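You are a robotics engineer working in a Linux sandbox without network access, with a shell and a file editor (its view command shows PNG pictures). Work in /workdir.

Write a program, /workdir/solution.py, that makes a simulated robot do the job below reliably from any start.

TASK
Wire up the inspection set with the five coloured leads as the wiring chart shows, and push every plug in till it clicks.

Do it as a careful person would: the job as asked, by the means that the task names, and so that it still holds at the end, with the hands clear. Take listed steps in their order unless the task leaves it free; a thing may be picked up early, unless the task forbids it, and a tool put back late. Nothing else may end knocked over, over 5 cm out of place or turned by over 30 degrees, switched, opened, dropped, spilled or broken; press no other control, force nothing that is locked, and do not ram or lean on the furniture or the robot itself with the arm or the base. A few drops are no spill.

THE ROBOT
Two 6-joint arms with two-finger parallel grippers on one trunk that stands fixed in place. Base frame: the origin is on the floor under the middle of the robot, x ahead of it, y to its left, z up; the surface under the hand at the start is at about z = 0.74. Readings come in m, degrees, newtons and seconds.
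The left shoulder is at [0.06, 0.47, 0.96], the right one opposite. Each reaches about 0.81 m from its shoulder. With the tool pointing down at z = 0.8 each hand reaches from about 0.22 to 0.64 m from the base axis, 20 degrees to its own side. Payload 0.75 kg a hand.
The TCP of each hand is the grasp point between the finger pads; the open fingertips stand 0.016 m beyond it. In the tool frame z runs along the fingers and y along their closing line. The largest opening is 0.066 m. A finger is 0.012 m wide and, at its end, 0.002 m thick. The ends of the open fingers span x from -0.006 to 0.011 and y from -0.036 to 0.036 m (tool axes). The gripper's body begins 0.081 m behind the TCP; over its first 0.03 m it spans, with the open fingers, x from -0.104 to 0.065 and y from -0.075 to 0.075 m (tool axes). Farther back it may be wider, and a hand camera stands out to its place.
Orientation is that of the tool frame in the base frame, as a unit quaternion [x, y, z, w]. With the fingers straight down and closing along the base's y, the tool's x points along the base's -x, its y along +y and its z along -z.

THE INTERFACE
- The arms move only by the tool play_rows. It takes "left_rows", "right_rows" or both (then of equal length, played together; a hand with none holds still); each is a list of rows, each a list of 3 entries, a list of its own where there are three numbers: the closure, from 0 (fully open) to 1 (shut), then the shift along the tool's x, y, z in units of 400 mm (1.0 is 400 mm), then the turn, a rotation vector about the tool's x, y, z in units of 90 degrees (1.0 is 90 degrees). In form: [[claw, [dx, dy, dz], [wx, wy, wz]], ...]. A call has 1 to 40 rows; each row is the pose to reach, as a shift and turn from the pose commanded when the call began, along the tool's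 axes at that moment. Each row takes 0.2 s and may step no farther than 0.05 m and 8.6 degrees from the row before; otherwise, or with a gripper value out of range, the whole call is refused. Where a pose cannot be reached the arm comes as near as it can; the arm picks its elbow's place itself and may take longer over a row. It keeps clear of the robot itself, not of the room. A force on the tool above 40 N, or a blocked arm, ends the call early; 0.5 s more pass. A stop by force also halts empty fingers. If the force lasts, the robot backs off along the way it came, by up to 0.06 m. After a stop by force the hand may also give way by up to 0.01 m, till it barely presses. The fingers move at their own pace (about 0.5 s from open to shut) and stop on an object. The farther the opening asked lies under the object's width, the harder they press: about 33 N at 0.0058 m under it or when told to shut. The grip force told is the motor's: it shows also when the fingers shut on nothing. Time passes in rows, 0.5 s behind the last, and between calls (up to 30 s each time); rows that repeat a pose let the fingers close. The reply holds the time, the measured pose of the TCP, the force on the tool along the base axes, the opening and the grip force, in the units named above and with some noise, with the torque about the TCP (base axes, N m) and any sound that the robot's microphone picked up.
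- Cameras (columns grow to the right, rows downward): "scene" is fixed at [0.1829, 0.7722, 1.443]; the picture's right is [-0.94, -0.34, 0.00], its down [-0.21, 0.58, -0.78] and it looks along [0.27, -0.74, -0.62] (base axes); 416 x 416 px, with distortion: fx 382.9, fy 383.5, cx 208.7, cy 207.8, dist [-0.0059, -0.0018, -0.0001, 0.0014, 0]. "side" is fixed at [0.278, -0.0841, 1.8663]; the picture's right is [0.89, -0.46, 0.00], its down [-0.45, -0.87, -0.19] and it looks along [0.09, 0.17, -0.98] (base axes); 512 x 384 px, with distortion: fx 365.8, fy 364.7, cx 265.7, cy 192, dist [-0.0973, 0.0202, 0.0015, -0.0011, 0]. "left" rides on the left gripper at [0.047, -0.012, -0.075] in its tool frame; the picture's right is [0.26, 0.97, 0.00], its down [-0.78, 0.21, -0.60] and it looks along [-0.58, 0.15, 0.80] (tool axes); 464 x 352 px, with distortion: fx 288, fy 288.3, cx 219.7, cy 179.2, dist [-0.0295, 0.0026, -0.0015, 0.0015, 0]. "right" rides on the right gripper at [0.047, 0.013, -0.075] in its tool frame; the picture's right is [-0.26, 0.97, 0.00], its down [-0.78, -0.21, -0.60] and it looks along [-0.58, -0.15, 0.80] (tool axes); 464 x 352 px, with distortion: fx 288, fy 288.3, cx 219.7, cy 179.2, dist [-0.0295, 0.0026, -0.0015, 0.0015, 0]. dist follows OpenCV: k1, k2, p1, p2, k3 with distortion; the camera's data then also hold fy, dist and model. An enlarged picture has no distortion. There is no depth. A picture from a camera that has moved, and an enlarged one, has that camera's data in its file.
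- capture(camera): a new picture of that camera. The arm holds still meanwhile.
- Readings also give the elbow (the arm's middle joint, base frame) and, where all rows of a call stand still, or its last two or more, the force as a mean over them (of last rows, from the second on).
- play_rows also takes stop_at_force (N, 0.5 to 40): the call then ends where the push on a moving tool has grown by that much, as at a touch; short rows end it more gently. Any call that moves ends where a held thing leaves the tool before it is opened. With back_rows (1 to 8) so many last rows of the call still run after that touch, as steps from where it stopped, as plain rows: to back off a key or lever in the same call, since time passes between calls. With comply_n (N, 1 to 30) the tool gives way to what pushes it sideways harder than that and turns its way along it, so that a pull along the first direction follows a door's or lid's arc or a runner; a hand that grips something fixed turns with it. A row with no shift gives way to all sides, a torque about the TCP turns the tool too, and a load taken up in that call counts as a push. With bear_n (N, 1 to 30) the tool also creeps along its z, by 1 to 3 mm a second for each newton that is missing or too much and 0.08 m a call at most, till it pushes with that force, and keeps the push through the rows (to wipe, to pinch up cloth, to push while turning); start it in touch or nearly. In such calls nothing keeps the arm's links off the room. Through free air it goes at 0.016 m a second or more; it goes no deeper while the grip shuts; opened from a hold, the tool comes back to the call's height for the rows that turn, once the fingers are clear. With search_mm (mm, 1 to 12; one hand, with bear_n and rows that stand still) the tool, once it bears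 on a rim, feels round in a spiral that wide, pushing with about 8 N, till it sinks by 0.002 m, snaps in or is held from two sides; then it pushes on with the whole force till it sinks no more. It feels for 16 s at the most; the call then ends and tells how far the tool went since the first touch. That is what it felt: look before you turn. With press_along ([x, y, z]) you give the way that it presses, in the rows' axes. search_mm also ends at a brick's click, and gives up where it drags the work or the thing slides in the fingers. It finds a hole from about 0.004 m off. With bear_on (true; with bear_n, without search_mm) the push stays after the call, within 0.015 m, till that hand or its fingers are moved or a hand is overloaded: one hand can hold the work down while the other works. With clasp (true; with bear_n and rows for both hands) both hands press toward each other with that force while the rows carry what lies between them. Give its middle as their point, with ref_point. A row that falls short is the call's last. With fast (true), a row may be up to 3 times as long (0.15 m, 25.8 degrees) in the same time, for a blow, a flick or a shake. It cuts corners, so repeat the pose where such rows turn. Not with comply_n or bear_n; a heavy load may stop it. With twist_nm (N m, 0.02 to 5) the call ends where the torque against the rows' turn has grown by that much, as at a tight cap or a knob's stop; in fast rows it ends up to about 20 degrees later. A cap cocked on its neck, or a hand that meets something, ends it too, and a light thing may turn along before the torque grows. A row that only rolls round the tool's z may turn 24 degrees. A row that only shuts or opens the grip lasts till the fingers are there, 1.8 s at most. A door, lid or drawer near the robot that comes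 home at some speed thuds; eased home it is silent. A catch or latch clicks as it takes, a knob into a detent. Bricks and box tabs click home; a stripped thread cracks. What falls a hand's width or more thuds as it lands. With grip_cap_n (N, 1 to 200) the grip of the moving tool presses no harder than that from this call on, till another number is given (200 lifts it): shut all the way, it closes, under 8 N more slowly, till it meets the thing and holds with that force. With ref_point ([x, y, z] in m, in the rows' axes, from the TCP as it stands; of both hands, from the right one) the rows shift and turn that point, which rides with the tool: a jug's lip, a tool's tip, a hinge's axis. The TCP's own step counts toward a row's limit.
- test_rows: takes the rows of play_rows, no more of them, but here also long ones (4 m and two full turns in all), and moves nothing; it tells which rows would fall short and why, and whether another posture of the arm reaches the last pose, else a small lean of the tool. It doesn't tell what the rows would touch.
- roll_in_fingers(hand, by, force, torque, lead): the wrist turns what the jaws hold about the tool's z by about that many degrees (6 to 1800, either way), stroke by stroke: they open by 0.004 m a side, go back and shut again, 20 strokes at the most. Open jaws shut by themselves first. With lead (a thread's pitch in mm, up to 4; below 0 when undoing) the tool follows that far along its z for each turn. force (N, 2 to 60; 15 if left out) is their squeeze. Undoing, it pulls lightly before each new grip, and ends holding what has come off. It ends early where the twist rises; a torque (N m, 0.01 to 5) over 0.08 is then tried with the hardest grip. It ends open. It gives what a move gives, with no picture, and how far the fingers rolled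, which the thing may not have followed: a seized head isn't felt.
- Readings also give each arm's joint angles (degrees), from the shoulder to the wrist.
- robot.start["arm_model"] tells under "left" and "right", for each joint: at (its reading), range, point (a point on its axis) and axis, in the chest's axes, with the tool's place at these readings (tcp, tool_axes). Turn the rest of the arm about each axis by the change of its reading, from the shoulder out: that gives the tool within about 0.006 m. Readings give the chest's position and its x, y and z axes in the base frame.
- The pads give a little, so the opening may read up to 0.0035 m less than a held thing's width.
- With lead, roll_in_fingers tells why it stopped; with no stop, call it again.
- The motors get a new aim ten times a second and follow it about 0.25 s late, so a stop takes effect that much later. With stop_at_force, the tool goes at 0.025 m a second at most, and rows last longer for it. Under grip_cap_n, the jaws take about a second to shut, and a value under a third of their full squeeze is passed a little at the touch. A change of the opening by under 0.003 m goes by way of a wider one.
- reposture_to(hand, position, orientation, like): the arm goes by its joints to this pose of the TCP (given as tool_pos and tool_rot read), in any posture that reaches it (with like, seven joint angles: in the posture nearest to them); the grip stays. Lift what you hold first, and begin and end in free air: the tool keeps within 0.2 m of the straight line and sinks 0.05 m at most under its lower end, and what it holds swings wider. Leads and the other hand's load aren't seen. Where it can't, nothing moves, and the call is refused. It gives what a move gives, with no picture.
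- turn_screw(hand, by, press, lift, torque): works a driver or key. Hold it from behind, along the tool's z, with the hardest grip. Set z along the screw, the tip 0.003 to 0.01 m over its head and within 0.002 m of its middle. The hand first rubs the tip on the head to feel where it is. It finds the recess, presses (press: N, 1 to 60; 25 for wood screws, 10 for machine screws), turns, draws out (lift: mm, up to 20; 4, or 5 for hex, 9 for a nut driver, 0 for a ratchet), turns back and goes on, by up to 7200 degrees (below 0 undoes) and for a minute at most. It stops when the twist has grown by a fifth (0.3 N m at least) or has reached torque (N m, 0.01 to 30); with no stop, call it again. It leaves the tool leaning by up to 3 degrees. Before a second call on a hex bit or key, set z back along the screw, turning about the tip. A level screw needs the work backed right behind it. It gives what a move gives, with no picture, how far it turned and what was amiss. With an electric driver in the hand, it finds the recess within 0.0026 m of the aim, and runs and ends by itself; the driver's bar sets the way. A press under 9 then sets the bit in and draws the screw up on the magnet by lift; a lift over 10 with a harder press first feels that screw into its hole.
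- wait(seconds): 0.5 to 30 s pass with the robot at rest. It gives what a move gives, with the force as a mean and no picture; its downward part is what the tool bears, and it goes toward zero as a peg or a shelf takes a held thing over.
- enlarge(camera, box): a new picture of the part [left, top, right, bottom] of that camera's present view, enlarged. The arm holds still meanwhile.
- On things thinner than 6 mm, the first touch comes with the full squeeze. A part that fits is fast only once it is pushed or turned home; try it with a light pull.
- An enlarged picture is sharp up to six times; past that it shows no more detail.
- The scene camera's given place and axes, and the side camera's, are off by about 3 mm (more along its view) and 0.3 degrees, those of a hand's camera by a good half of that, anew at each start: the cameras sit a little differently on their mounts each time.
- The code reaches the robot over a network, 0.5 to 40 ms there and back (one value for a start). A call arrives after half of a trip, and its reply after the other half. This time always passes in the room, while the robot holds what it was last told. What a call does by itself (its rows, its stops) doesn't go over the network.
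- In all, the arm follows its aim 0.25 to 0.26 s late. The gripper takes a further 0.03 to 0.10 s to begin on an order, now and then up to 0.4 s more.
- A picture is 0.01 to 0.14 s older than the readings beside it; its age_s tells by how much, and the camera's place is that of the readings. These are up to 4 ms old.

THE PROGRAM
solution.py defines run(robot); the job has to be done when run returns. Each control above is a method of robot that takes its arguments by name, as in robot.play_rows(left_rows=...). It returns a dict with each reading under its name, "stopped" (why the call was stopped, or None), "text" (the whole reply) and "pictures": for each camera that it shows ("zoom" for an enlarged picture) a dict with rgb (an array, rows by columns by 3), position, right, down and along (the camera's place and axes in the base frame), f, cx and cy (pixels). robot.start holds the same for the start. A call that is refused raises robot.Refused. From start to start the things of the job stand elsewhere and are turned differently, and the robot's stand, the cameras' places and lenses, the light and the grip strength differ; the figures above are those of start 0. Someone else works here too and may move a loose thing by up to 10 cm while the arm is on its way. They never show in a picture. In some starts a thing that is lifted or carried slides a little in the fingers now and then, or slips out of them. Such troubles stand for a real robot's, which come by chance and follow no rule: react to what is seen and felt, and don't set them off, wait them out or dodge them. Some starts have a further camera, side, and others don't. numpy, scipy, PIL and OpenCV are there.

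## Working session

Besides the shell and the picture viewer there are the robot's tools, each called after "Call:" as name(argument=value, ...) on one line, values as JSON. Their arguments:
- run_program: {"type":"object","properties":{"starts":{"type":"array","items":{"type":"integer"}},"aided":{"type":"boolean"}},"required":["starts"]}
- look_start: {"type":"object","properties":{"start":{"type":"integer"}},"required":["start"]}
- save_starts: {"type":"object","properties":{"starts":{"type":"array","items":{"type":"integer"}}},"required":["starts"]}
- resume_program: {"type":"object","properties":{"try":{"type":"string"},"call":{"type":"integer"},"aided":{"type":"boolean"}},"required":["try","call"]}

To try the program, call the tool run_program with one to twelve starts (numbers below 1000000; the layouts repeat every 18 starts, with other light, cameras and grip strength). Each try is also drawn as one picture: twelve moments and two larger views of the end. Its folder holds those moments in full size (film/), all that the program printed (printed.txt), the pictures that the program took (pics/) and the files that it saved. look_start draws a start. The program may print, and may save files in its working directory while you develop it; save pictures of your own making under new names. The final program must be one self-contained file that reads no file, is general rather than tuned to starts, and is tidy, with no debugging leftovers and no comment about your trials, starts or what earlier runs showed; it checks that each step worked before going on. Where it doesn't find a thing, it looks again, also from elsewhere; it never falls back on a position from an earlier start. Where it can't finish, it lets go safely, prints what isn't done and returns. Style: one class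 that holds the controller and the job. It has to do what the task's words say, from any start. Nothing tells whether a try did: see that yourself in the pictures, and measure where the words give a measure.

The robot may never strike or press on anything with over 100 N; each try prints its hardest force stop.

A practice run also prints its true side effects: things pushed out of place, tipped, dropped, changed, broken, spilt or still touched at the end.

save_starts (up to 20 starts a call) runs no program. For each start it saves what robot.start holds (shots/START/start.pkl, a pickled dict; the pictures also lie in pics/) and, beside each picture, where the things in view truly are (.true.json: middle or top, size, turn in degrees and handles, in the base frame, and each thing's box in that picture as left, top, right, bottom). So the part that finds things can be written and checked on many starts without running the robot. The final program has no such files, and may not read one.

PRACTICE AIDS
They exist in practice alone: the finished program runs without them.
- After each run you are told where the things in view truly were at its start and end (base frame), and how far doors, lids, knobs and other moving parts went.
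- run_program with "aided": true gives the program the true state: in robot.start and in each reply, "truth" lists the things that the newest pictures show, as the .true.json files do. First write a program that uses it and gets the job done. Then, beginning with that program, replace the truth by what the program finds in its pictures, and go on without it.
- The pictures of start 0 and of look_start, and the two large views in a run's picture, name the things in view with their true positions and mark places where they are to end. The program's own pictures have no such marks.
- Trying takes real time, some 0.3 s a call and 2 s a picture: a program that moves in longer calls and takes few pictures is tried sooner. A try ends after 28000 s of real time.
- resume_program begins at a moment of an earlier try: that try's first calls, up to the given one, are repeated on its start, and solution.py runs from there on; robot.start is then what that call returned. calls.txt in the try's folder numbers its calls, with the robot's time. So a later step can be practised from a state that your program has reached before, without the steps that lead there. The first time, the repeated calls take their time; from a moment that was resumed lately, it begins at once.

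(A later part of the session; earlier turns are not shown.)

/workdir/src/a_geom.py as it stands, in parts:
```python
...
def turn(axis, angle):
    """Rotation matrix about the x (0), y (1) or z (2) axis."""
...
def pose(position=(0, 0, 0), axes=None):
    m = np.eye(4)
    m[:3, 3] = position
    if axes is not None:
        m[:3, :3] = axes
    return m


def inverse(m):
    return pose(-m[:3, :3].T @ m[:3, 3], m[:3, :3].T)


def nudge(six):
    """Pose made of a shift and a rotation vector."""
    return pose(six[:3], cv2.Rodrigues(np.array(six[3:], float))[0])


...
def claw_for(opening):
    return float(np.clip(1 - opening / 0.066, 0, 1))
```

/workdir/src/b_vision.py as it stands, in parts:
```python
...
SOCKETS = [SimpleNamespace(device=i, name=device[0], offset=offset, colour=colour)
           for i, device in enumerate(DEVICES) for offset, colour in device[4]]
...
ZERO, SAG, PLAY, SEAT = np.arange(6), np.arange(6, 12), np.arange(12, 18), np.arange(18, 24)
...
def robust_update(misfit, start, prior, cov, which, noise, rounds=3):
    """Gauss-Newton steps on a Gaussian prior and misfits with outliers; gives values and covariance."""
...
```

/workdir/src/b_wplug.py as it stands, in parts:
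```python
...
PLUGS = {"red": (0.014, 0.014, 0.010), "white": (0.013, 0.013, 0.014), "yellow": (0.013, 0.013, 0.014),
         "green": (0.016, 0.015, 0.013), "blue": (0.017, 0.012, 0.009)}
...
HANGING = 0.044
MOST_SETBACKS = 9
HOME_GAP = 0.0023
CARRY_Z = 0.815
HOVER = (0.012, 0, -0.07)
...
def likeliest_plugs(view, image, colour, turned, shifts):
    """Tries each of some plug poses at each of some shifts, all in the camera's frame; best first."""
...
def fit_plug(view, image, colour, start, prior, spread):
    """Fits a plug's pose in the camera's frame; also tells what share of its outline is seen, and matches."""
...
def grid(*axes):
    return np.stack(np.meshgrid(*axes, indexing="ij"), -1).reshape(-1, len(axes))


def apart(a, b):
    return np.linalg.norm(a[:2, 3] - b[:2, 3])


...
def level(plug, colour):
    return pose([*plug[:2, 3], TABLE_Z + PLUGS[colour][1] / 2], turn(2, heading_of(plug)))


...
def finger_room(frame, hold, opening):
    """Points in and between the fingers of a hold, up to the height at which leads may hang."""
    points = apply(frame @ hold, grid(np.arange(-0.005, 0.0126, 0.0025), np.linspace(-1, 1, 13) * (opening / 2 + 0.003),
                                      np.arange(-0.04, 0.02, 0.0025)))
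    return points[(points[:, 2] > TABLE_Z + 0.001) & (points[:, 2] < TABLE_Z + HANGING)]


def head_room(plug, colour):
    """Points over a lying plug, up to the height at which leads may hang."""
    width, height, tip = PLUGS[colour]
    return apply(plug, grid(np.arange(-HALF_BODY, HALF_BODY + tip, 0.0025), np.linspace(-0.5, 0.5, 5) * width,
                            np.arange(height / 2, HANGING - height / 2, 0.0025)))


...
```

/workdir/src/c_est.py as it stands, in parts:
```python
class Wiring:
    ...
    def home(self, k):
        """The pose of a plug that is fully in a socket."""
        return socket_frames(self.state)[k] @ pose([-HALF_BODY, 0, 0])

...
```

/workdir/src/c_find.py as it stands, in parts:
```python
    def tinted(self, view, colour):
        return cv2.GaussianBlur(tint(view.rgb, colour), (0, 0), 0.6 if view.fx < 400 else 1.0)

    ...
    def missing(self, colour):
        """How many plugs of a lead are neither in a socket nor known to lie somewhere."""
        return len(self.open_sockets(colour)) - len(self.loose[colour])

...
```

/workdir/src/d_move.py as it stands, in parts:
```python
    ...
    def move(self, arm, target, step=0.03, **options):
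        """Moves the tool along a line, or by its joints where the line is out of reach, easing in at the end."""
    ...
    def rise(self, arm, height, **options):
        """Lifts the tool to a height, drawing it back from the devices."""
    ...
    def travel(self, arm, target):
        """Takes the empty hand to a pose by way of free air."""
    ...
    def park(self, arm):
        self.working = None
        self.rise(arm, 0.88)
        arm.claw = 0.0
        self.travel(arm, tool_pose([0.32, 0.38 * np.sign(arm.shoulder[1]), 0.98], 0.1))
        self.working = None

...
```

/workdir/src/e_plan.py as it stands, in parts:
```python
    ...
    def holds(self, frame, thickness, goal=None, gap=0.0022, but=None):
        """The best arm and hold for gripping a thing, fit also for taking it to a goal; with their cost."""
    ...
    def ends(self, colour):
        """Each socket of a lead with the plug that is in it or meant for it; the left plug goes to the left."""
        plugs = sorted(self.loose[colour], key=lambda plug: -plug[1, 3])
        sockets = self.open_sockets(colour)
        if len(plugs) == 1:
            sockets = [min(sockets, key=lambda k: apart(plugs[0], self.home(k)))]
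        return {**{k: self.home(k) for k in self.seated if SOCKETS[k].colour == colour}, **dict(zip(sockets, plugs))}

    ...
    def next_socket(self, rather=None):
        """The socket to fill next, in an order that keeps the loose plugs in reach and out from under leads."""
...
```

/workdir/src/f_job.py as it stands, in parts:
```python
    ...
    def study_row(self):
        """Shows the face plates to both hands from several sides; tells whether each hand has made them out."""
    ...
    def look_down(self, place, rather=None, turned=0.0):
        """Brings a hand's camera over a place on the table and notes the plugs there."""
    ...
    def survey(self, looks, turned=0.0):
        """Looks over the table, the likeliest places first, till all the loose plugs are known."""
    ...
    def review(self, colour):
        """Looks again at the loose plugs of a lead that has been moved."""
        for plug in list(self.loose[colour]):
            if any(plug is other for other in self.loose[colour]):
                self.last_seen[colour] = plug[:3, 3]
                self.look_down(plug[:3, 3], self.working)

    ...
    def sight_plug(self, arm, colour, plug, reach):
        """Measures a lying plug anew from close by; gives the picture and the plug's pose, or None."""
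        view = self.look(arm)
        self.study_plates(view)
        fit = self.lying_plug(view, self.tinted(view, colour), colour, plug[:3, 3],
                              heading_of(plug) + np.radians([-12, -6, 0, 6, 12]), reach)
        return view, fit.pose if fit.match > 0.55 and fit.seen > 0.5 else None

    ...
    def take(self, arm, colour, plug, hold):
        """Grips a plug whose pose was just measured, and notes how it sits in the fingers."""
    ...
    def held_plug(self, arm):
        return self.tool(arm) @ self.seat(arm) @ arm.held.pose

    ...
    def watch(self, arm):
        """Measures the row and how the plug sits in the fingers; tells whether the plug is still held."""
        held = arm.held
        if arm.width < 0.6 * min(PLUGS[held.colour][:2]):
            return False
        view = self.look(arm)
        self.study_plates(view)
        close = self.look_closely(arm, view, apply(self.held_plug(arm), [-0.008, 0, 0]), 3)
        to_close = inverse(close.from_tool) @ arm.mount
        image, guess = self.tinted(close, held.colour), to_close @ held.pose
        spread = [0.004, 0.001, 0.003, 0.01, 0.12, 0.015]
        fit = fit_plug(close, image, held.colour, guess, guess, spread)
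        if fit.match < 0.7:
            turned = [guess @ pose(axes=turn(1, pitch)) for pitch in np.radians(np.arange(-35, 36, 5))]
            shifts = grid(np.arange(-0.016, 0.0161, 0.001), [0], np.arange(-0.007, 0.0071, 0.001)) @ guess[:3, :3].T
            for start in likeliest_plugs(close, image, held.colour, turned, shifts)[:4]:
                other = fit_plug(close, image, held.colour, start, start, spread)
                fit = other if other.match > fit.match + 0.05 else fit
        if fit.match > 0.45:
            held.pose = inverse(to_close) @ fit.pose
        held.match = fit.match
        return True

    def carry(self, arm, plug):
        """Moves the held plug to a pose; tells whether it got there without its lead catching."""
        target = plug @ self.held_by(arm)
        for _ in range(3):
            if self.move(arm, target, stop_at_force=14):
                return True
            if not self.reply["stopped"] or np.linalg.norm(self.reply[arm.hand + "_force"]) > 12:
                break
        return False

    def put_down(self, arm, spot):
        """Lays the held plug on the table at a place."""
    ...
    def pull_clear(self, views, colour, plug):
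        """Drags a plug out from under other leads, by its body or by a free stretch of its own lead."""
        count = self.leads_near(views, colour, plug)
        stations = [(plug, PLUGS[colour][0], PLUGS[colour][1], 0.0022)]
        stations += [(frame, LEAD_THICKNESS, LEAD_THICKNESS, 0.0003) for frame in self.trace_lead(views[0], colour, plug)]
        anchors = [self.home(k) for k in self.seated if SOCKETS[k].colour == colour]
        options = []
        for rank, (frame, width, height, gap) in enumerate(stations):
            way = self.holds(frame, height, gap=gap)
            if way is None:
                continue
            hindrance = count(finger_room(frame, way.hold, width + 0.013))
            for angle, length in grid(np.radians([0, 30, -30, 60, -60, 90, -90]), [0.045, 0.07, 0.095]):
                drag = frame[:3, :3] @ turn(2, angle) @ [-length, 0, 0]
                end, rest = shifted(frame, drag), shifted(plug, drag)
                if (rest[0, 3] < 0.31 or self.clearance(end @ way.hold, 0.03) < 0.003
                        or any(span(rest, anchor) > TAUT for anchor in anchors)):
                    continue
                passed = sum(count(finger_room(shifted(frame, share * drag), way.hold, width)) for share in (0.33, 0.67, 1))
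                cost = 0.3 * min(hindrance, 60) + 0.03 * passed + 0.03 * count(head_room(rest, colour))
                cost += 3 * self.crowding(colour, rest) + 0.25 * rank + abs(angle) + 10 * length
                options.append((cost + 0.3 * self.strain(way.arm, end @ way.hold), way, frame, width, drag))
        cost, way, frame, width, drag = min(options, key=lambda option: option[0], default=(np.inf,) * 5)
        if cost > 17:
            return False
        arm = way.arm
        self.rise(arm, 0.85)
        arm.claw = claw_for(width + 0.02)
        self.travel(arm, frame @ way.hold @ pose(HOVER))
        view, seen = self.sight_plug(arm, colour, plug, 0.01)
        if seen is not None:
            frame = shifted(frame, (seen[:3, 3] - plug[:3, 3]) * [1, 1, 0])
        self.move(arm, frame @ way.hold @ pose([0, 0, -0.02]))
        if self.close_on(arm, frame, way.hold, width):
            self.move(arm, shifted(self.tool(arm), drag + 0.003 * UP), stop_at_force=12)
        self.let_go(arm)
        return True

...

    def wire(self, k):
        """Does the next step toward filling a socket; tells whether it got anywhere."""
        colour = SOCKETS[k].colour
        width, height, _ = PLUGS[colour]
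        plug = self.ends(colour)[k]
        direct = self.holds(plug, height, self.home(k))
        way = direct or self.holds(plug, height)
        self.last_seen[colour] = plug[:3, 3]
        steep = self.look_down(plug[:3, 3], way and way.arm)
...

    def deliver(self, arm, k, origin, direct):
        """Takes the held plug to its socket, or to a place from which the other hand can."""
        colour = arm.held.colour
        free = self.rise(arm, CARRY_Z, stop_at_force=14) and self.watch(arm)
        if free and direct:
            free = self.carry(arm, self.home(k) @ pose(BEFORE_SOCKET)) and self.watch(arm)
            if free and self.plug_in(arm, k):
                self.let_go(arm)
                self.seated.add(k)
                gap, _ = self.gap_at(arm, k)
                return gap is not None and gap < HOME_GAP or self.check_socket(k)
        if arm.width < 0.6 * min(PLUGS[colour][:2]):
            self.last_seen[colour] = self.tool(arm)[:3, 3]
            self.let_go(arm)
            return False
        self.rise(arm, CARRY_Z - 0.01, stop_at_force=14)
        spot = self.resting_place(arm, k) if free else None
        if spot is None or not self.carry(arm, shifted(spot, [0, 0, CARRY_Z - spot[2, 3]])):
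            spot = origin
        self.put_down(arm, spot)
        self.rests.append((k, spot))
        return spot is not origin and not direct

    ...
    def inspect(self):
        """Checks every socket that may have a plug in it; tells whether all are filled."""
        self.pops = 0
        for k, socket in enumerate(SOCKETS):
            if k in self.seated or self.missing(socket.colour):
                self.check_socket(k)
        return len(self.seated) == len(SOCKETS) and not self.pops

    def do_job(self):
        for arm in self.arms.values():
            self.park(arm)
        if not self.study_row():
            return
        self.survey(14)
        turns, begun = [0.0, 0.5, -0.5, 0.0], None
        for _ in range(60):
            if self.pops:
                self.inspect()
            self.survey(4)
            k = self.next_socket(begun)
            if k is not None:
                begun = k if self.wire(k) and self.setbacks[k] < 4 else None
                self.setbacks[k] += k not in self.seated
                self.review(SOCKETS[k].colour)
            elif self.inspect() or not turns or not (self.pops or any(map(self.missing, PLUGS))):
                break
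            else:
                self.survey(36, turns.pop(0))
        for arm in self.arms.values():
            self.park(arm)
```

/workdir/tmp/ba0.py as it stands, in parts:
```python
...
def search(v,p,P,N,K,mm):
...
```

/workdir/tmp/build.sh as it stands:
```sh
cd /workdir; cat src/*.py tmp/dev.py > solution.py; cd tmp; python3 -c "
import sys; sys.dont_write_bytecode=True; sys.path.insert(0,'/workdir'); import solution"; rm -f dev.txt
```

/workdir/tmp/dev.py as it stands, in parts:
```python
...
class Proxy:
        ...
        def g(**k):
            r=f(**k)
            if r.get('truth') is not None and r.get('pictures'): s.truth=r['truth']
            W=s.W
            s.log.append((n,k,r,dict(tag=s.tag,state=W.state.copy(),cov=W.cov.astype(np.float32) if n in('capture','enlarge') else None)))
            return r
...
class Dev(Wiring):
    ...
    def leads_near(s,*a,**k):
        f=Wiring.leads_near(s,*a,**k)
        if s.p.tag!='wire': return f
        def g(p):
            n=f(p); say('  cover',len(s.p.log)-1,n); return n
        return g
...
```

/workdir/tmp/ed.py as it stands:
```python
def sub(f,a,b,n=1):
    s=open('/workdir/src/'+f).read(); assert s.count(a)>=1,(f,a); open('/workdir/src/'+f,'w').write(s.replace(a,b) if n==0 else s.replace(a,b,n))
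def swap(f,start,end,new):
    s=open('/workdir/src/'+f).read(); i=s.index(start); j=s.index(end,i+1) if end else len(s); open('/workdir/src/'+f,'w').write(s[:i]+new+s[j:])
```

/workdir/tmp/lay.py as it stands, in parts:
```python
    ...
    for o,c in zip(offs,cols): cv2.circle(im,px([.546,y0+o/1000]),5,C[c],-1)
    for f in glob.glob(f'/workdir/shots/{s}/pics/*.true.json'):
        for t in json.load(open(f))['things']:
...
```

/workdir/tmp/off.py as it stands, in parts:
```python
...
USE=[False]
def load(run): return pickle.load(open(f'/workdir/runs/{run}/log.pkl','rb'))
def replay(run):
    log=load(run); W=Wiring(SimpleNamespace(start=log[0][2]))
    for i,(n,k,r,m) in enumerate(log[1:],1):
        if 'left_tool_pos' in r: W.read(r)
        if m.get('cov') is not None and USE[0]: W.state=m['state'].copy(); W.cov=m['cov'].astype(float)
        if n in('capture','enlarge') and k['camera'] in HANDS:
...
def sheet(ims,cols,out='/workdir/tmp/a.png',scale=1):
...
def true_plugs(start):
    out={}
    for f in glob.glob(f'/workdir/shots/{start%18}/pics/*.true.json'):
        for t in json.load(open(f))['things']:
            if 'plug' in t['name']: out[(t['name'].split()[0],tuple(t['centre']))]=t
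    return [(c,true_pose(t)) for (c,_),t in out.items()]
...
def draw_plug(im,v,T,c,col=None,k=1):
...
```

View /workdir/tmp/b.png

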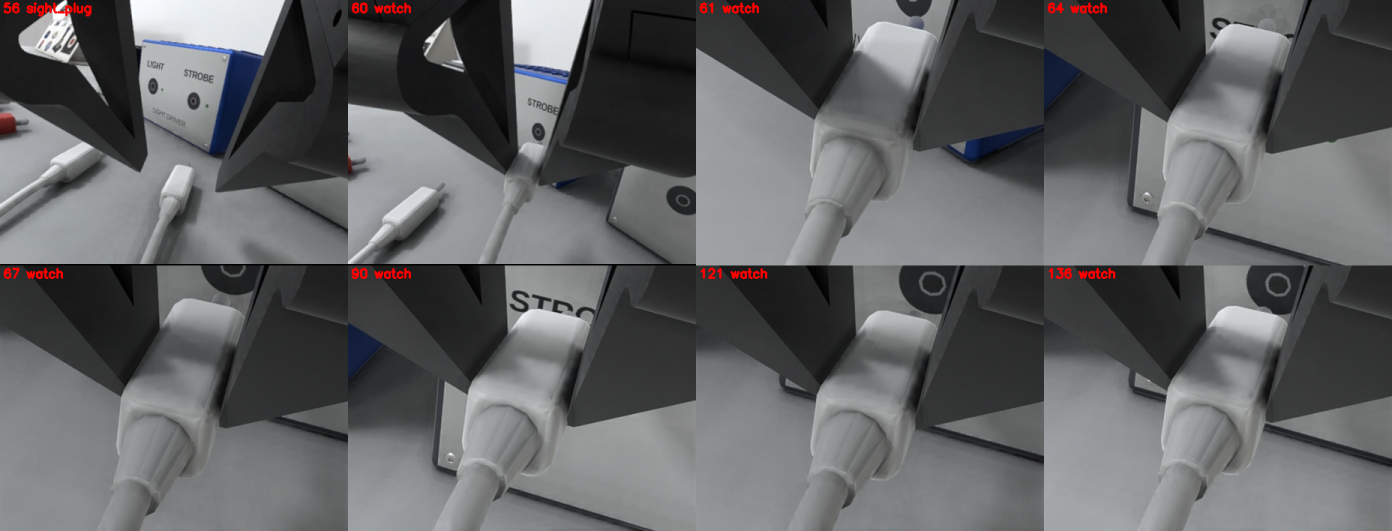

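View /workdir/tmp/a.png

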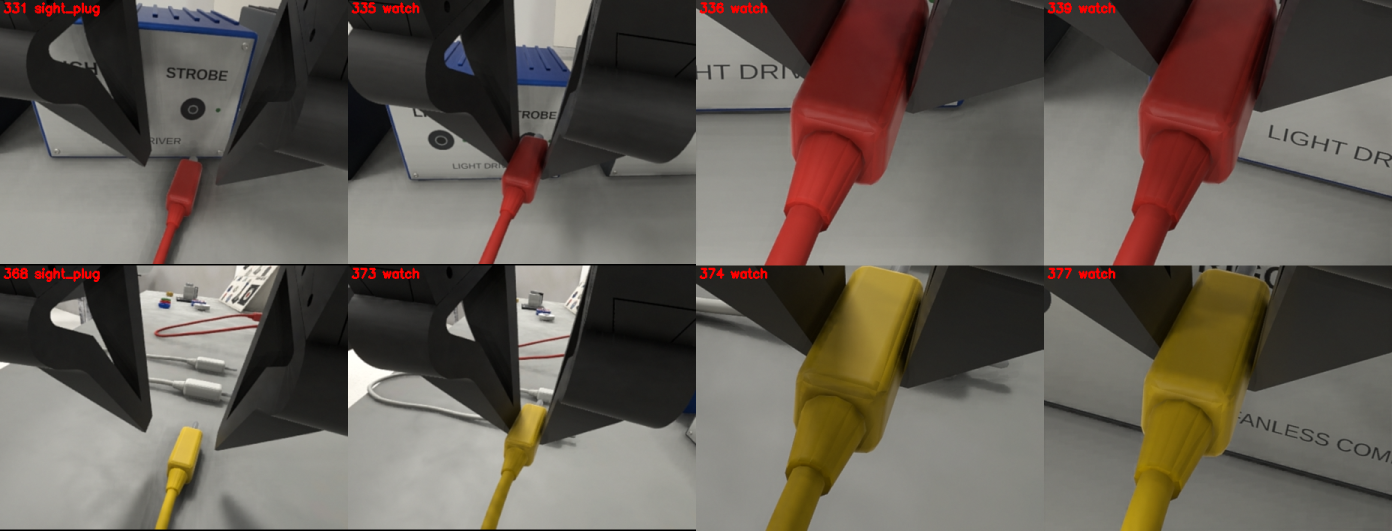

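```bash
cd /workdir/tmp && cat > t30.py <<'E'
from off import *
USE[0]=True
ims=[]
for run,want in (('015_start10',(336,339,374)),('015_start11',(61,64,67))):
  for W,v,m,i,r in replay(run):
    if i in want:
        c,P=m['held']; arm=v.arm
        to_close=inverse(v.from_tool)@arm.mount
        guess=to_close@P
        im=v.rgb[...,::-1].copy(); im[v.open==0]//=2
        draw_plug(im,v,guess,c,(0,255,0))
        image=W.tinted(v,c)
        fit=fit_plug(v,image,c,guess,guess,[0.004, 0.001, 0.003, 0.01, 0.12, 0.015])
        draw_plug(im,v,fit.pose,c,(255,0,255))
        print(run,i,v.fx,v.cx,v.cy,fit.match,fit.seen,guess[:3,3]*1000,(P[:3,3]*1000))
        ims.append(im[::-1,::-1])
    if i>max(want): break
sheet(ims,3)
E
python3 t30.py
```

```text
015_start10 336 856.1 221.0 401.8 0.0 0.5652173913043478 [ -0.68 -20.33 100.9 ] [ -0.74 -20.21 101.1 ]
015_start10 339 856.1 221.0 403.3 0.0 0.5797101449275363 [ -0.85 -20.54 100.73] [ -0.74 -20.21 101.1 ]
015_start10 374 856.5 224.0 388.4 0.0 0.5294117647058824 [ -0.92 -19.67 102.26] [ -1.33 -19.2  103.29]
015_start11 61 856.5 203.1 376.4 0.625 0.46875 [  1.33 -18.71  97.81] [  1.73 -17.96  98.09]
015_start11 64 856.5 197.0 373.3 0.475 0.5151515151515151 [  2.19 -18.23  98.76] [  1.94 -17.33  98.9 ]
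015_start11 67 857.0 200.0 361.4 0.425 0.5076923076923077 [  1.99 -18.55 107.8 ] [  1.91 -17.96 108.07]
```

View /workdir/tmp/a.png

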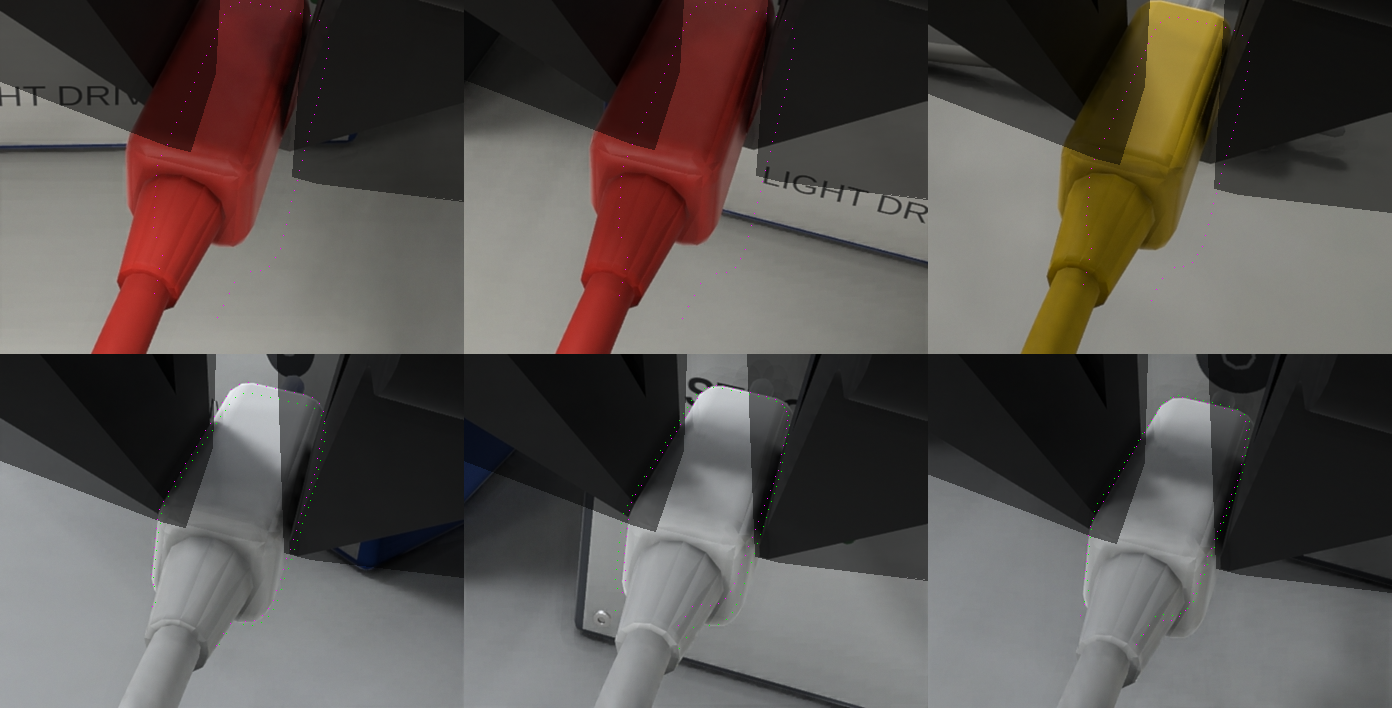

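```bash
cd /workdir/tmp && cat > t31.py <<'E'
from off import *
import re
for d in sorted(glob.glob('/workdir/runs/01[2-5]_start*')):
    run=d.split('/')[-1]; log=load(run)
    out=run
    for h,o in (('l',0),('r',24)):
        ys=[(int(m[1]),float(m[3].split()[1])) for l in open(d+'/dev.txt') if (m:=re.search(r'watch (\d+)-\d+ '+h+r' -> True m(\S+) grip \[(.*?)\]',l)) and float(m[2])>0.7]
        st=np.array([m['state'][o+SEAT] for n,k,r,m in log[1:]])
        y=np.array([v for _,v in ys])
        out+=f" | {h} y {np.median(y):5.1f} [{y.min():4.1f},{y.max():4.1f}] seat {(st[-1,:3]*1000).round(1)} {np.degrees(st[-1,3:]).round(2)}"
    print(out)
E
python3 t31.py
```

```text
012_start0 | l y   0.7 [ 0.4, 1.1] seat [-0.4  1.8  0.7] [-0.15  0.09  0.09] | r y  -0.2 [-0.5, 0.2] seat [ 0.2  1.  -1.5] [0.13 0.04 0.02]
012_start1 | l y   0.3 [-0.1, 0.5] seat [0.9 1.9 0.9] [ 0.12  0.   -0.03] | r y  -0.5 [-1.3,-0.1] seat [ 0.6  1.  -1.2] [-0.18 -0.04 -0.06]
012_start2 | l y  -0.9 [-1.7,-0.5] seat [ 0.5 -0.1  1.2] [-0.03  0.08  0.03] | r y   0.1 [-0.4, 0.3] seat [1.1 0.7 0. ] [-0.09 -0.07 -0.06]
012_start3 | l y   0.5 [ 0.3, 1.1] seat [-1.6 -0.2  1.2] [ 0.15 -0.05  0.01] | r y   1.5 [ 1.1, 2.3] seat [1.2 2.4 1.1] [ 0.15 -0.09 -0.1 ]
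012_start4 | l y   0.7 [ 0.4, 0.9] seat [0.9 3.  0.6] [-0.12 -0.13 -0.15] | r y   0.9 [-0.2, 1.3] seat [ 0.3  0.9 -2.5] [-0.01  0.01 -0.  ]
012_start5 | l y   0.1 [-0.3, 0.4] seat [-1.5  0.4 -2.6] [0.   0.13 0.09] | r y   0.5 [-0.2, 1.0] seat [ 1.6 -0.2  0.9] [ 0.07 -0.01 -0.03]
013_start14 | l y   1.2 [ 0.5, 1.5] seat [ 2.4  0.1 -0.2] [ 0.01 -0.07 -0.11] | r y  -0.5 [-0.9, 0.4] seat [-1.5  0.5 -0.9] [ 0.05 -0.04  0.01]
013_start4 | l y   0.4 [ 0.1, 0.8] seat [-0.2  1.   1.3] [-0.22  0.   -0.02] | r y  -0.9 [-1.4, 0.4] seat [-2.   1.6 -2.2] [-0.07 -0.09 -0.01]
013_start6 | l y   0.5 [ 0.3, 0.9] seat [1.4 0.9 1.2] [ 0.04 -0.12 -0.12] | r y   0.0 [-0.4, 0.4] seat [-1.2  0.7 -0.7] [0.16 0.02 0.01]
013_start7 | l y  -0.9 [-1.1,-0.7] seat [-1.4 -0.3 -0.7] [0.09 0.04 0.04] | r y   0.9 [ 0.7, 1.2] seat [ 0.4  0.6 -0.3] [0.2  0.07 0.01]
013_start8 | l y   0.2 [-0.7, 0.8] seat [ 1.8  2.1 -1.8] [0.14 0.2  0.09] | r y  -1.0 [-1.5,-0.3] seat [ 0.   3.  -1.5] [0.31 0.08 0.  ]
014_start1 | l y   0.2 [-0.1, 0.7] seat [-0.3  1.9  0.7] [ 0.08 -0.02 -0.02] | r y  -1.0 [-1.1,-0.4] seat [ 0.1  0.9 -0.5] [-0.25  0.01 -0.01]
014_start3 | l y   1.4 [ 1.1, 1.7] seat [-1.6 -0.   1.2] [ 0.1  -0.02  0.04] | r y   1.8 [ 1.5, 1.8] seat [1.6 1.4 0.8] [ 0.02 -0.07 -0.1 ]
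014_start4 | l y   0.2 [-0.1, 0.6] seat [0.1 1.3 0.9] [-0.11 -0.07 -0.08] | r y   0.4 [ 0.0, 0.7] seat [-0.5  1.4 -2.5] [-0.05  0.02  0.03]
015_start10 | l y   1.8 [ 1.3, 2.3] seat [ 1.7  1.6 -4.9] [0.11 0.07 0.02] | r y  -1.1 [-1.5,-0.4] seat [-0.9  1.4 -0.3] [-0.01  0.12  0.05]
015_start11 | l y   0.2 [-0.4, 0.4] seat [-0.6  1.5  0.2] [ 0.06 -0.   -0.01] | r y   1.2 [ 0.7, 1.6] seat [ 1.   1.2 -2.6] [0.03 0.2  0.13]
015_start12 | l y   0.4 [-0.0, 0.8] seat [-0.7  0.3 -0.3] [-0.    0.17  0.18] | r y   0.1 [-0.3, 0.4] seat [0.9 0.9 0.2] [0.21 0.1  0.09]
015_start9 | l y   0.8 [ 0.4, 1.2] seat [0.9 1.7 1. ] [-0.09 -0.01 -0.  ] | r y  -1.4 [-1.9,-1.0] seat [0.2 0.6 0.5] [0.14 0.14 0.07]
```

```bash
cd /workdir/tmp && cat > t32.py <<'E'
from off import *
import re
for d in sorted(glob.glob('/workdir/runs/01[2-5]_start*')):
    run=d.split('/')[-1]; out=[];cur=None
    for l in open(d+'/dev.txt'):
        t=l.split()
        if t[0]=='wire': cur=int(t[2]); g0=None; row=[]
        if t[0]=='watch' and 'True' in l:
            m=re.search(r'True m(\S+) grip \[(.*?)\] tilt (\S+)',l); g=np.array(m[2].split(),float); tl=float(m[3])
            if g0 is None: row.append(f"{m[1]}@{g[0]:.0f},{g[2]:.0f},{tl:.0f}")
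            else:
                dd=g-g0; row.append(m[1][1:]+(f"({dd[0]:.1f},{dd[2]:.1f},{tl-t0:.0f})" if np.abs(dd).max()>1.0 or abs(tl-t0)>3 else ''))
            g0,t0=g,tl
        if t[0]=='push_home': row.append(('ok' if 'True' in l else 'NO')+l.split('[')[-1].split()[0])
        if t[0]=='=wire' and row and (cur in(2,3) or any('(' in x for x in row)): out.append(f"k{cur} "+' '.join(row[:9]))
    print(run,' | '.join(out))
E
python3 t32.py
```

```text
012_start0 k3 0.55@4,11,26 .75 .78 .78 ok14.3 | k2 0.72@3,13,30 .53 .70 .70 ok14.05 | k7 0.68@4,12,34 .57(2.2,-3.8,3) .75(-2.3,4.0,-4) .60 ok15.5 | k5 0.65@6,9,30 .75(0.7,0.6,-3) .78 .78 ok14.48
012_start1 k3 0.75@2,12,24 .70 .75 .78 ok14.44 | k2 0.65@3,12,25 .78 .78 .78 ok13.22
012_start2 k2 0.68@3,12,20 .72 .75 .80 ok13.37 | k3 0.70@3,12,21 .68 .70 .72 ok14.43
012_start3 k7 0.65@5,10,30 .57(1.4,-2.0,2) .82(-1.4,1.9,-2) .82 ok13.81 | k2 0.45@2,13,15 .53(-1.3,-0.8,1) .70 .78 ok14.79 | k3 0.65@6,11,25 .68 .75 .78 ok14.38 | k6 0.72@4,12,45 .65(-0.4,1.1,-0) .68 .70 ok10.11
012_start4 k3 0.72@3,13,20 .78 .78 .78 ok13.76 | k2 0.82@3,13,20 .75 .72 .80 ok13.95
012_start5 k2 0.57@2,12,26 .57 .75(0.2,0.1,-3) .78 ok13.1 | k8 0.60@5,10,26 .81(1.4,2.8,-17) | k3 0.80@5,12,26 .72 .75 .78 ok14.79 | k6 0.78@4,12,35 .93(0.3,-0.1,-3) .90 .90 ok8.58
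013_start14 k7 0.62@4,11,35 .62 .65 .60 NO1.82 .55(2.5,-5.2,4) .60(-2.3,5.0,-4) .60 ok14.07 | k3 0.68@4,13,26 .72 .82 .80 ok14.44 | k2 0.70@1,14,21 .72 .78 .85 ok13.91
013_start4 k2 0.60@3,12,20 .75 .80 .75 ok14.34 | k3 0.55@2,13,21 .68 .70 .70 ok13.04
013_start6 k2 0.75@5,13,25 .75 .85 .82 ok14.01 | k3 0.70@4,12,30 .70 .65 .70 ok14.49
013_start7 k3 0.78@5,12,25 .80 .75 .75 ok13.07 | k2 0.72@2,13,21 .65 .72 .72 ok13.78
013_start8 k5 0.68@3,12,36 .65(0.3,-1.1,0) .68 .68 ok12.7 | k8 0.60@2,10,21 .85(-0.5,1.6,-0) .82 .88 ok14.69 | k3 0.47@4,10,26 .72 .65 .65 ok13.39 | k2 0.75@4,13,26 .68(-0.3,0.0,-4) .80 .82 ok14.15
014_start1 k2 0.60@4,11,26 .57 .72 .78 ok15. | k3 0.53@1,12,22 .68 .70 .70 ok15.06
014_start3 k3 0.50@1,13,15 .65 .55 .68 ok13.52 | k2 0.65@4,12,26 .65 .75(-0.2,0.8,-3) .75 ok13.68 | k1 0.68@3,12,20 .78(0.0,0.3,-5) .78 .70 ok10.03
014_start4 k2 0.60@3,13,21 .78 .78 .75 ok14.59 | k3 0.50@2,13,20 .70 .70 .70 ok14.14
015_start10 k7 0.60@4,10,27 .55(1.8,-4.3,4) .78(-1.6,4.3,-4) .78 ok14.75 | k3 0.53@2,13,17 .75 .70 .70 ok13.89 | k2 0.60@3,12,25 .62 .75 .78 ok13.88
015_start11 k3 0.62@3,13,31 .47(-4.8,7.7,-2) .42 .42 NO18.65 .42 .40 .45 NO18.02 | k2 0.72@4,12,26 .72 .70 .78 ok14.71 | k3 0.68@5,11,31 .53 .72 .70 ok14.39 | k6 0.78@4,12,30 .85(-0.3,0.6,-4) .93 .90 ok8.62
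015_start12 k2 0.78@5,12,25 .70 .82 .82 ok13.37 | k3 0.70@5,13,25 .78 .80 .78 ok14.12
015_start9 k3 0.75@4,14,26 .85 .88 .82 ok14.44 | k2 0.75@6,12,26 .62 .88 .82 ok14.89
```

```bash
cd /workdir/tmp && cp -r ../src src_015 && python3 - <<'E'
from ed import *
swap('f_job.py','''        if fit.match < 0.7:
            turned = [guess @ pose(axes=turn(1, pitch))''','''    def carry(self''','''        if fit.match < 0.7:
            turned = [guess @ pose(axes=turn(1, pitch)) for pitch in np.radians(np.arange(-35, 36, 5))]
            shifts = grid(np.arange(-16, 17), [-3, -1.5, 0, 1.5, 3], np.arange(-7, 8)) @ guess[:3, :3].T / 1000
            other = max((fit_plug(close, image, held.colour, start, start, spread)
                         for start in likeliest_plugs(close, image, held.colour, turned, shifts)[:4]),
                        key=lambda option: option.match)
            fit = other if other.match > max(fit.match + 0.15, 0.55) else fit
        if fit.match > 0.45:
            held.pose = inverse(to_close) @ fit.pose
        if fit.match > 0.6:
            self.centre_seat(arm)
        held.match = fit.match
        return True

    def centre_seat(self, arm):
        """A held plug lies midway between the fingers, which tells how the camera sits on the hand."""
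        seat = arm.states[SEAT]
        self.state, self.cov = robust_update(lambda state: (arm.mount @ nudge(state[seat]) @ arm.held.pose)[1:2, 3],
                                             self.state, self.state, self.cov, seat, 0.0007, rounds=1)

''')
swap('f_job.py','''    def wire(self, k):''','''        if way is None:
            return self.pull_clear''','''    def find_again(self, colour, plug, rather):
        """Looks at a plug from above, or from aside where a lead hides it; gives the picture and its pose."""
        self.last_seen[colour] = plug[:3, 3]
        for aside in (0, 0.08, -0.08):
            view = self.look_down(plug[:3, 3] + [0, aside, 0], rather)
            for other in view.plugs[colour] if view else []:
                if apart(other, plug) < 0.015 and other[:3, 0] @ plug[:3, 0] > 0.97:
                    return view, other
            self.forget(colour, plug)
            if not self.missing(colour):
                break
        return None, None

    def forget(self, colour, plug):
        self.loose[colour] = [other for other in self.loose[colour] if other is not plug]

    def wire(self, k):
        """Does the next step toward filling a socket; tells whether it got anywhere."""
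        colour = SOCKETS[k].colour
        width, height, _ = PLUGS[colour]
        plug = self.ends(colour)[k]
        direct = self.holds(plug, height, self.home(k))
        way = direct or self.holds(plug, height)
        steep, noted = self.find_again(colour, plug, way and way.arm)
        if noted is None:
            return False
''')
swap('f_job.py','''        if way is None:
            return self.pull_clear''','''    def deliver(self''','''        if way is None:
            return self.pull_clear([steep], colour, noted)
        arm, hold = way.arm, way.hold
        arm.claw = claw_for(width + 0.022)
        self.travel(arm, noted @ hold @ pose(HOVER))
        view, plug = self.sight_plug(arm, colour, noted, 0.015)
        square = noted if plug is None else level(plug, colour)
        room = np.vstack([finger_room(square, hold, width + 0.013), head_room(square, colour)])
        if self.leads_near([steep, view], colour, square)(room) > 8 + 10 * self.drags[k]:
            self.drags[k] += 1
            return self.pull_clear([steep, view], colour, square)
        if plug is None:
            return False
        self.move(arm, square @ hold @ pose([0.002, 0, -0.025]))
        view, plug = self.sight_plug(arm, colour, square, 0.006)
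        if plug is None or not self.take(arm, colour, plug, hold):
            return False
        self.forget(colour, noted)
        return self.deliver(arm, k, square, direct is not None)

''')
swap('f_job.py','''    def do_job(self):''',None,'''    # ---------------------------------------------------------------- the job

    def wire_all(self):
        """Fills one socket after another, till an inspection finds them all filled or nothing more can be done."""
        turns, begun = [0.0, 0.5, -0.5, 0.0], None
        self.survey(14)
        for _ in range(80):
            if self.pops:
                self.inspect()
            self.survey(4)
            k = self.next_socket(begun)
            if k is not None:
                begun = k if self.wire(k) and self.setbacks[k] < 4 else None
                self.setbacks[k] += k not in self.seated
                self.review(SOCKETS[k].colour)
            elif self.inspect() or not turns or not (self.pops or any(map(self.missing, PLUGS))):
                return
            else:
                self.survey(36, turns.pop(0))

    def clear_away(self):
        """Lays down whatever is held and takes both hands away from the work."""
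        for arm in sorted(self.arms.values(), key=lambda arm: arm is not self.working):
            arm.adrift = True
            if arm.held:
                self.rise(arm, CARRY_Z)
                self.put_down(arm, level(self.held_plug(arm), arm.held.colour))
            self.park(arm)

    def do_job(self):
        for _ in range(3):
            try:
                self.clear_away()
                if self.study_row():
                    self.wire_all()
                    break
                print("The sockets can't be made out.")
            except (self.robot.Refused, np.linalg.LinAlgError) as trouble:
                print("A step broke off:", trouble)
        self.clear_away()
        for k, socket in enumerate(SOCKETS):
            if k not in self.seated:
                print(f"Not done: the {socket.colour} lead is not plugged into the {socket.name}.")
        if len(self.seated) == len(SOCKETS):
            print("All five leads are plugged in.")


def run(robot):
    Wiring(robot).do_job()
''')
sub('b_wplug.py','MOST_SETBACKS = 9','MOST_SETBACKS = 15')
E
sh build.sh; cat > t33.py <<'E'
from off import *
ims=[]
for s in range(18):
    best=None
    for f in glob.glob(f'/workdir/shots/{s}/pics/*.true.json'):
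        for t in json.load(open(f))['things']:
            if 'chart' in t['name']:
                b=t['box']; a=(b[2]-b[0])*(b[3]-b[1])
                if best is None or a>best[0]: best=(a,f,b)
    if best is None: print(s,'none'); continue
    im=cv2.imread(best[1].replace('.true.json','.png')); b=np.array(best[2]).astype(int).clip(0)
    c=im[b[1]:b[3],b[0]:b[2]]; print(s,best[1].split('/')[-1],c.shape,end='; ')
    c=cv2.resize(c,None,fx=300/max(c.shape),fy=300/max(c.shape),interpolation=cv2.INTER_CUBIC); cv2.putText(c,str(s),(4,16),0,.55,(0,0,255),2); ims.append(c)
sheet(ims,5)
E
python3 t33.py
```

```text
0 none
1 none
2 none
3 none
4 none
5 none
6 none
7 none
8 none
9 none
10 none
11 000_right.true.json (142, 271, 3); 12 none
13 none
14 none
15 none
16 none
17 none
```

Call:
run_program(starts=[12,13,15,16,17], aided=true)

```text
start 12: the program ran to its end; ended at 1160 s after 592 calls; force stops 0; side effects: none; picture: runs/016_start12/film.png
truly, at the start (base frame, m): red lead middle [0.371, 0.37, 0.743]; red plug middle [0.466, 0.444, 0.747], turned -67.0 degrees; red plug middle [0.491, 0.385, 0.747], turned -67.0 degrees; white lead middle [0.338, 0.085, 0.744]; white plug middle [0.432, 0.163, 0.746], turned -63.0 degrees; white plug middle [0.459, 0.109, 0.746], turned -66.0 degrees; yellow lead middle [0.307, 0.031, 0.744]; yellow plug middle [0.429, 0.017, 0.747], turned -110.0 degrees; yellow plug middle [0.406, -0.043, 0.746], turned -111.0 degrees; green lead middle [0.338, -0.129, 0.743]; green plug middle [0.46, -0.115, 0.747], turned -99.0 degrees; green plug middle [0.45, -0.178, 0.747], turned -99.0 degrees; blue lead middle [0.409, -0.361, 0.743]; blue plug middle [0.48, -0.264, 0.746], turned -52.0 degrees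; blue plug middle [0.52, -0.314, 0.746], turned -52.0 degrees
truly, at the end (base frame, m): red lead middle [0.415, 0.361, 0.762]; red plug middle [0.528, 0.415, 0.78], turned -90.0 degrees; red plug middle [0.529, 0.31, 0.78], turned -90.0 degrees; white lead middle [0.428, 0.16, 0.763]; white plug middle [0.53, 0.25, 0.78], turned -89.0 degrees; white plug middle [0.531, 0.145, 0.78], turned -90.0 degrees; yellow lead middle [0.423, -0.003, 0.756]; yellow plug middle [0.505, 0.136, 0.75], turned -72.0 degrees; yellow plug middle [0.531, -0.135, 0.78], turned -91.0 degrees; green lead middle [0.434, -0.101, 0.763]; green plug middle [0.53, 0.025, 0.78], turned -90.0 degrees; green plug middle [0.53, -0.23, 0.78], turned -90.0 degrees; blue lead middle [0.451, -0.193, 0.764]; blue plug middle [0.528, -0.036, 0.78], turned -87.0 degrees; blue plug middle [0.528, -0.349, 0.78], turned -92.0 degrees; screw-in filter middle [0.34, 0.71, 0.746], turned -90.0 degrees
Not done: the yellow lead is not plugged into the computer.
seated [0, 1, 2, 3, 5, 6, 7, 8, 9]

start 13: the program ran to its end; ended at 1018 s after 551 calls; force stops 0; side effects: none; picture: runs/016_start13/film.png
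truly, at the start (base frame, m): red lead middle [0.289, 0.384, 0.743]; red plug middle [0.409, 0.379, 0.747], turned -108.0 degrees; red plug middle [0.39, 0.318, 0.747], turned -108.0 degrees; white lead middle [0.37, 0.127, 0.743]; white plug middle [0.461, 0.208, 0.746], turned -67.0 degrees; white plug middle [0.49, 0.151, 0.746], turned -64.0 degrees; yellow lead middle [0.336, 0.084, 0.745]; yellow plug middle [0.454, 0.048, 0.747], turned -122.0 degrees; yellow plug middle [0.419, -0.007, 0.746], turned -123.0 degrees; green lead middle [0.279, -0.111, 0.745]; green plug middle [0.398, -0.084, 0.747], turned -92.0 degrees; green plug middle [0.396, -0.148, 0.748], turned -93.0 degrees; blue lead middle [0.362, -0.188, 0.743]; blue plug middle [0.475, -0.229, 0.746], turned -125.0 degrees; blue plug middle [0.439, -0.282, 0.746], turned -126.0 degrees
truly, at the end (base frame, m): red lead middle [0.415, 0.363, 0.762]; red plug middle [0.529, 0.415, 0.78], turned -90.0 degrees; red plug middle [0.529, 0.31, 0.78], turned -90.0 degrees; white lead middle [0.415, 0.198, 0.762]; white plug middle [0.531, 0.25, 0.78], turned -90.0 degrees; white plug middle [0.531, 0.145, 0.78], turned -90.0 degrees; yellow lead middle [0.426, -0.025, 0.76]; yellow plug middle [0.531, 0.085, 0.78], turned -89.0 degrees; yellow plug middle [0.53, -0.135, 0.78], turned -91.0 degrees; green lead middle [0.433, -0.102, 0.764]; green plug middle [0.531, 0.025, 0.78], turned -90.0 degrees; green plug middle [0.53, -0.23, 0.78], turned -90.0 degrees; blue lead middle [0.449, -0.196, 0.767]; blue plug middle [0.528, -0.038, 0.78], turned -82.0 degrees; blue plug middle [0.528, -0.349, 0.78], turned -92.0 degrees; screw-in filter middle [0.34, 0.71, 0.746], turned -90.0 degrees
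All five leads are plugged in.
seated [0, 1, 2, 3, 4, 5, 6, 7, 8, 9]

start 15: the program ran to its end; ended at 1203 s after 630 calls; force stops 0; side effects: none; picture: runs/016_start15/film.png
truly, at the start (base frame, m): red lead middle [0.267, 0.329, 0.743]; red plug middle [0.386, 0.35, 0.747], turned -95.0 degrees; red plug middle [0.38, 0.287, 0.747], turned -95.0 degrees; white lead middle [0.296, 0.177, 0.743]; white plug middle [0.419, 0.181, 0.746], turned -104.0 degrees; white plug middle [0.404, 0.119, 0.746], turned -104.0 degrees; yellow lead middle [0.311, 0.075, 0.743]; yellow plug middle [0.434, 0.069, 0.746], turned -108.0 degrees; yellow plug middle [0.414, 0.008, 0.746], turned -108.0 degrees; green lead middle [0.344, -0.119, 0.743]; green plug middle [0.464, -0.098, 0.747], turned -95.0 degrees; green plug middle [0.458, -0.162, 0.747], turned -95.0 degrees; blue lead middle [0.345, -0.285, 0.743]; blue plug middle [0.46, -0.25, 0.746], turned -88.0 degrees; blue plug middle [0.462, -0.314, 0.746], turned -88.0 degrees
truly, at the end (base frame, m): red lead middle [0.415, 0.363, 0.763]; red plug middle [0.528, 0.415, 0.78], turned -90.0 degrees; red plug middle [0.529, 0.31, 0.78], turned -90.0 degrees; white lead middle [0.415, 0.198, 0.76]; white plug middle [0.53, 0.25, 0.78], turned -90.0 degrees; white plug middle [0.531, 0.145, 0.779], turned -90.0 degrees; yellow lead middle [0.426, -0.026, 0.761]; yellow plug middle [0.531, 0.085, 0.78], turned -90.0 degrees; yellow plug middle [0.53, -0.135, 0.78], turned -90.0 degrees; green lead middle [0.434, -0.102, 0.761]; green plug middle [0.53, 0.025, 0.78], turned -89.0 degrees; green plug middle [0.53, -0.23, 0.78], turned -90.0 degrees; blue lead middle [0.451, -0.191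, 0.769]; blue plug middle [0.528, -0.035, 0.78], turned -90.0 degrees; blue plug middle [0.528, -0.349, 0.78], turned -93.0 degrees; screw-in filter middle [0.34, 0.71, 0.746], turned -90.0 degrees
All five leads are plugged in.
seated [0, 1, 2, 3, 4, 5, 6, 7, 8, 9]

start 16: the program ran to its end; ended at 1017 s after 543 calls; force stops 0; side effects: none; picture: runs/016_start16/film.png
truly, at the start (base frame, m): red lead middle [0.349, 0.419, 0.743]; red plug middle [0.467, 0.392, 0.747], turned -118.0 degrees; red plug middle [0.437, 0.336, 0.747], turned -118.0 degrees; white lead middle [0.275, 0.147, 0.743]; white plug middle [0.393, 0.184, 0.746], turned -88.0 degrees; white plug middle [0.395, 0.12, 0.746], turned -88.0 degrees; yellow lead middle [0.398, 0.067, 0.744]; yellow plug middle [0.495, 0.143, 0.746], turned -108.0 degrees; yellow plug middle [0.475, 0.082, 0.746], turned -108.0 degrees; green lead middle [0.349, -0.008, 0.744]; green plug middle [0.47, 0.008, 0.748], turned -98.0 degrees; green plug middle [0.462, -0.056, 0.747], turned -98.0 degrees; blue lead middle [0.376, -0.264, 0.743]; blue plug middle [0.484, -0.21, 0.746], turned -79.0 degrees; blue plug middle [0.497, -0.273, 0.746], turned -79.0 degrees
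truly, at the end (base frame, m): red lead middle [0.414, 0.362, 0.763]; red plug middle [0.528, 0.415, 0.78], turned -90.0 degrees; red plug middle [0.527, 0.31, 0.781], turned -89.0 degrees; white lead middle [0.415, 0.196, 0.761]; white plug middle [0.531, 0.25, 0.78], turned -90.0 degrees; white plug middle [0.531, 0.145, 0.78], turned -90.0 degrees; yellow lead middle [0.459, -0.089, 0.766]; yellow plug middle [0.445, 0.041, 0.755], turned -116.0 degrees; yellow plug middle [0.53, -0.135, 0.78], turned -91.0 degrees; green lead middle [0.448, -0.116, 0.759]; green plug middle [0.53, 0.024, 0.78], turned -89.0 degrees; green plug middle [0.529, -0.23, 0.78], turned -90.0 degrees; blue lead middle [0.453, -0.196, 0.764]; blue plug middle [0.527, -0.037, 0.779], turned -84.0 degrees; blue plug middle [0.528, -0.35, 0.78], turned -90.0 degrees; screw-in filter middle [0.34, 0.71, 0.746], turned -90.0 degrees
Not done: the yellow lead is not plugged into the computer.
seated [0, 1, 2, 3, 5, 6, 7, 8, 9]

start 17: the program ran to its end; ended at 906 s after 501 calls; force stops 0; side effects: none; picture: runs/016_start17/film.png
truly, at the start (base frame, m): red lead middle [0.324, 0.206, 0.743]; red plug middle [0.427, 0.268, 0.747], turned -75.0 degrees; red plug middle [0.444, 0.206, 0.747], turned -75.0 degrees; white lead middle [0.354, 0.079, 0.743]; white plug middle [0.467, 0.126, 0.746], turned -82.0 degrees; white plug middle [0.475, 0.063, 0.746], turned -82.0 degrees; yellow lead middle [0.313, -0.039, 0.743]; yellow plug middle [0.432, -0.007, 0.746], turned -90.0 degrees; yellow plug middle [0.432, -0.071, 0.746], turned -90.0 degrees; green lead middle [0.388, -0.284, 0.743]; green plug middle [0.511, -0.282, 0.747], turned -104.0 degrees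; green plug middle [0.495, -0.344, 0.747], turned -104.0 degrees; blue lead middle [0.291, -0.414, 0.743]; blue plug middle [0.407, -0.381, 0.746], turned -90.0 degrees; blue plug middle [0.407, -0.445, 0.746], turned -89.0 degrees
truly, at the end (base frame, m): red lead middle [0.415, 0.261, 0.761]; red plug middle [0.527, 0.315, 0.78], turned -90.0 degrees; red plug middle [0.529, 0.21, 0.78], turned -90.0 degrees; white lead middle [0.414, 0.098, 0.761]; white plug middle [0.53, 0.15, 0.78], turned -90.0 degrees; white plug middle [0.53, 0.045, 0.78], turned -89.0 degrees; yellow lead middle [0.426, -0.125, 0.76]; yellow plug middle [0.53, -0.015, 0.78], turned -90.0 degrees; yellow plug middle [0.531, -0.235, 0.78], turned -90.0 degrees; green lead middle [0.434, -0.202, 0.763]; green plug middle [0.53, -0.075, 0.78], turned -90.0 degrees; green plug middle [0.53, -0.33, 0.78], turned -90.0 degrees; blue lead middle [0.449, -0.297, 0.769]; blue plug middle [0.528, -0.138, 0.78], turned -83.0 degrees; blue plug middle [0.528, -0.45, 0.78], turned -91.0 degrees; screw-in filter middle [0.34, 0.61, 0.746], turned -90.0 degrees
All five leads are plugged in.
seated [0, 1, 2, 3, 4, 5, 6, 7, 8, 9]
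```

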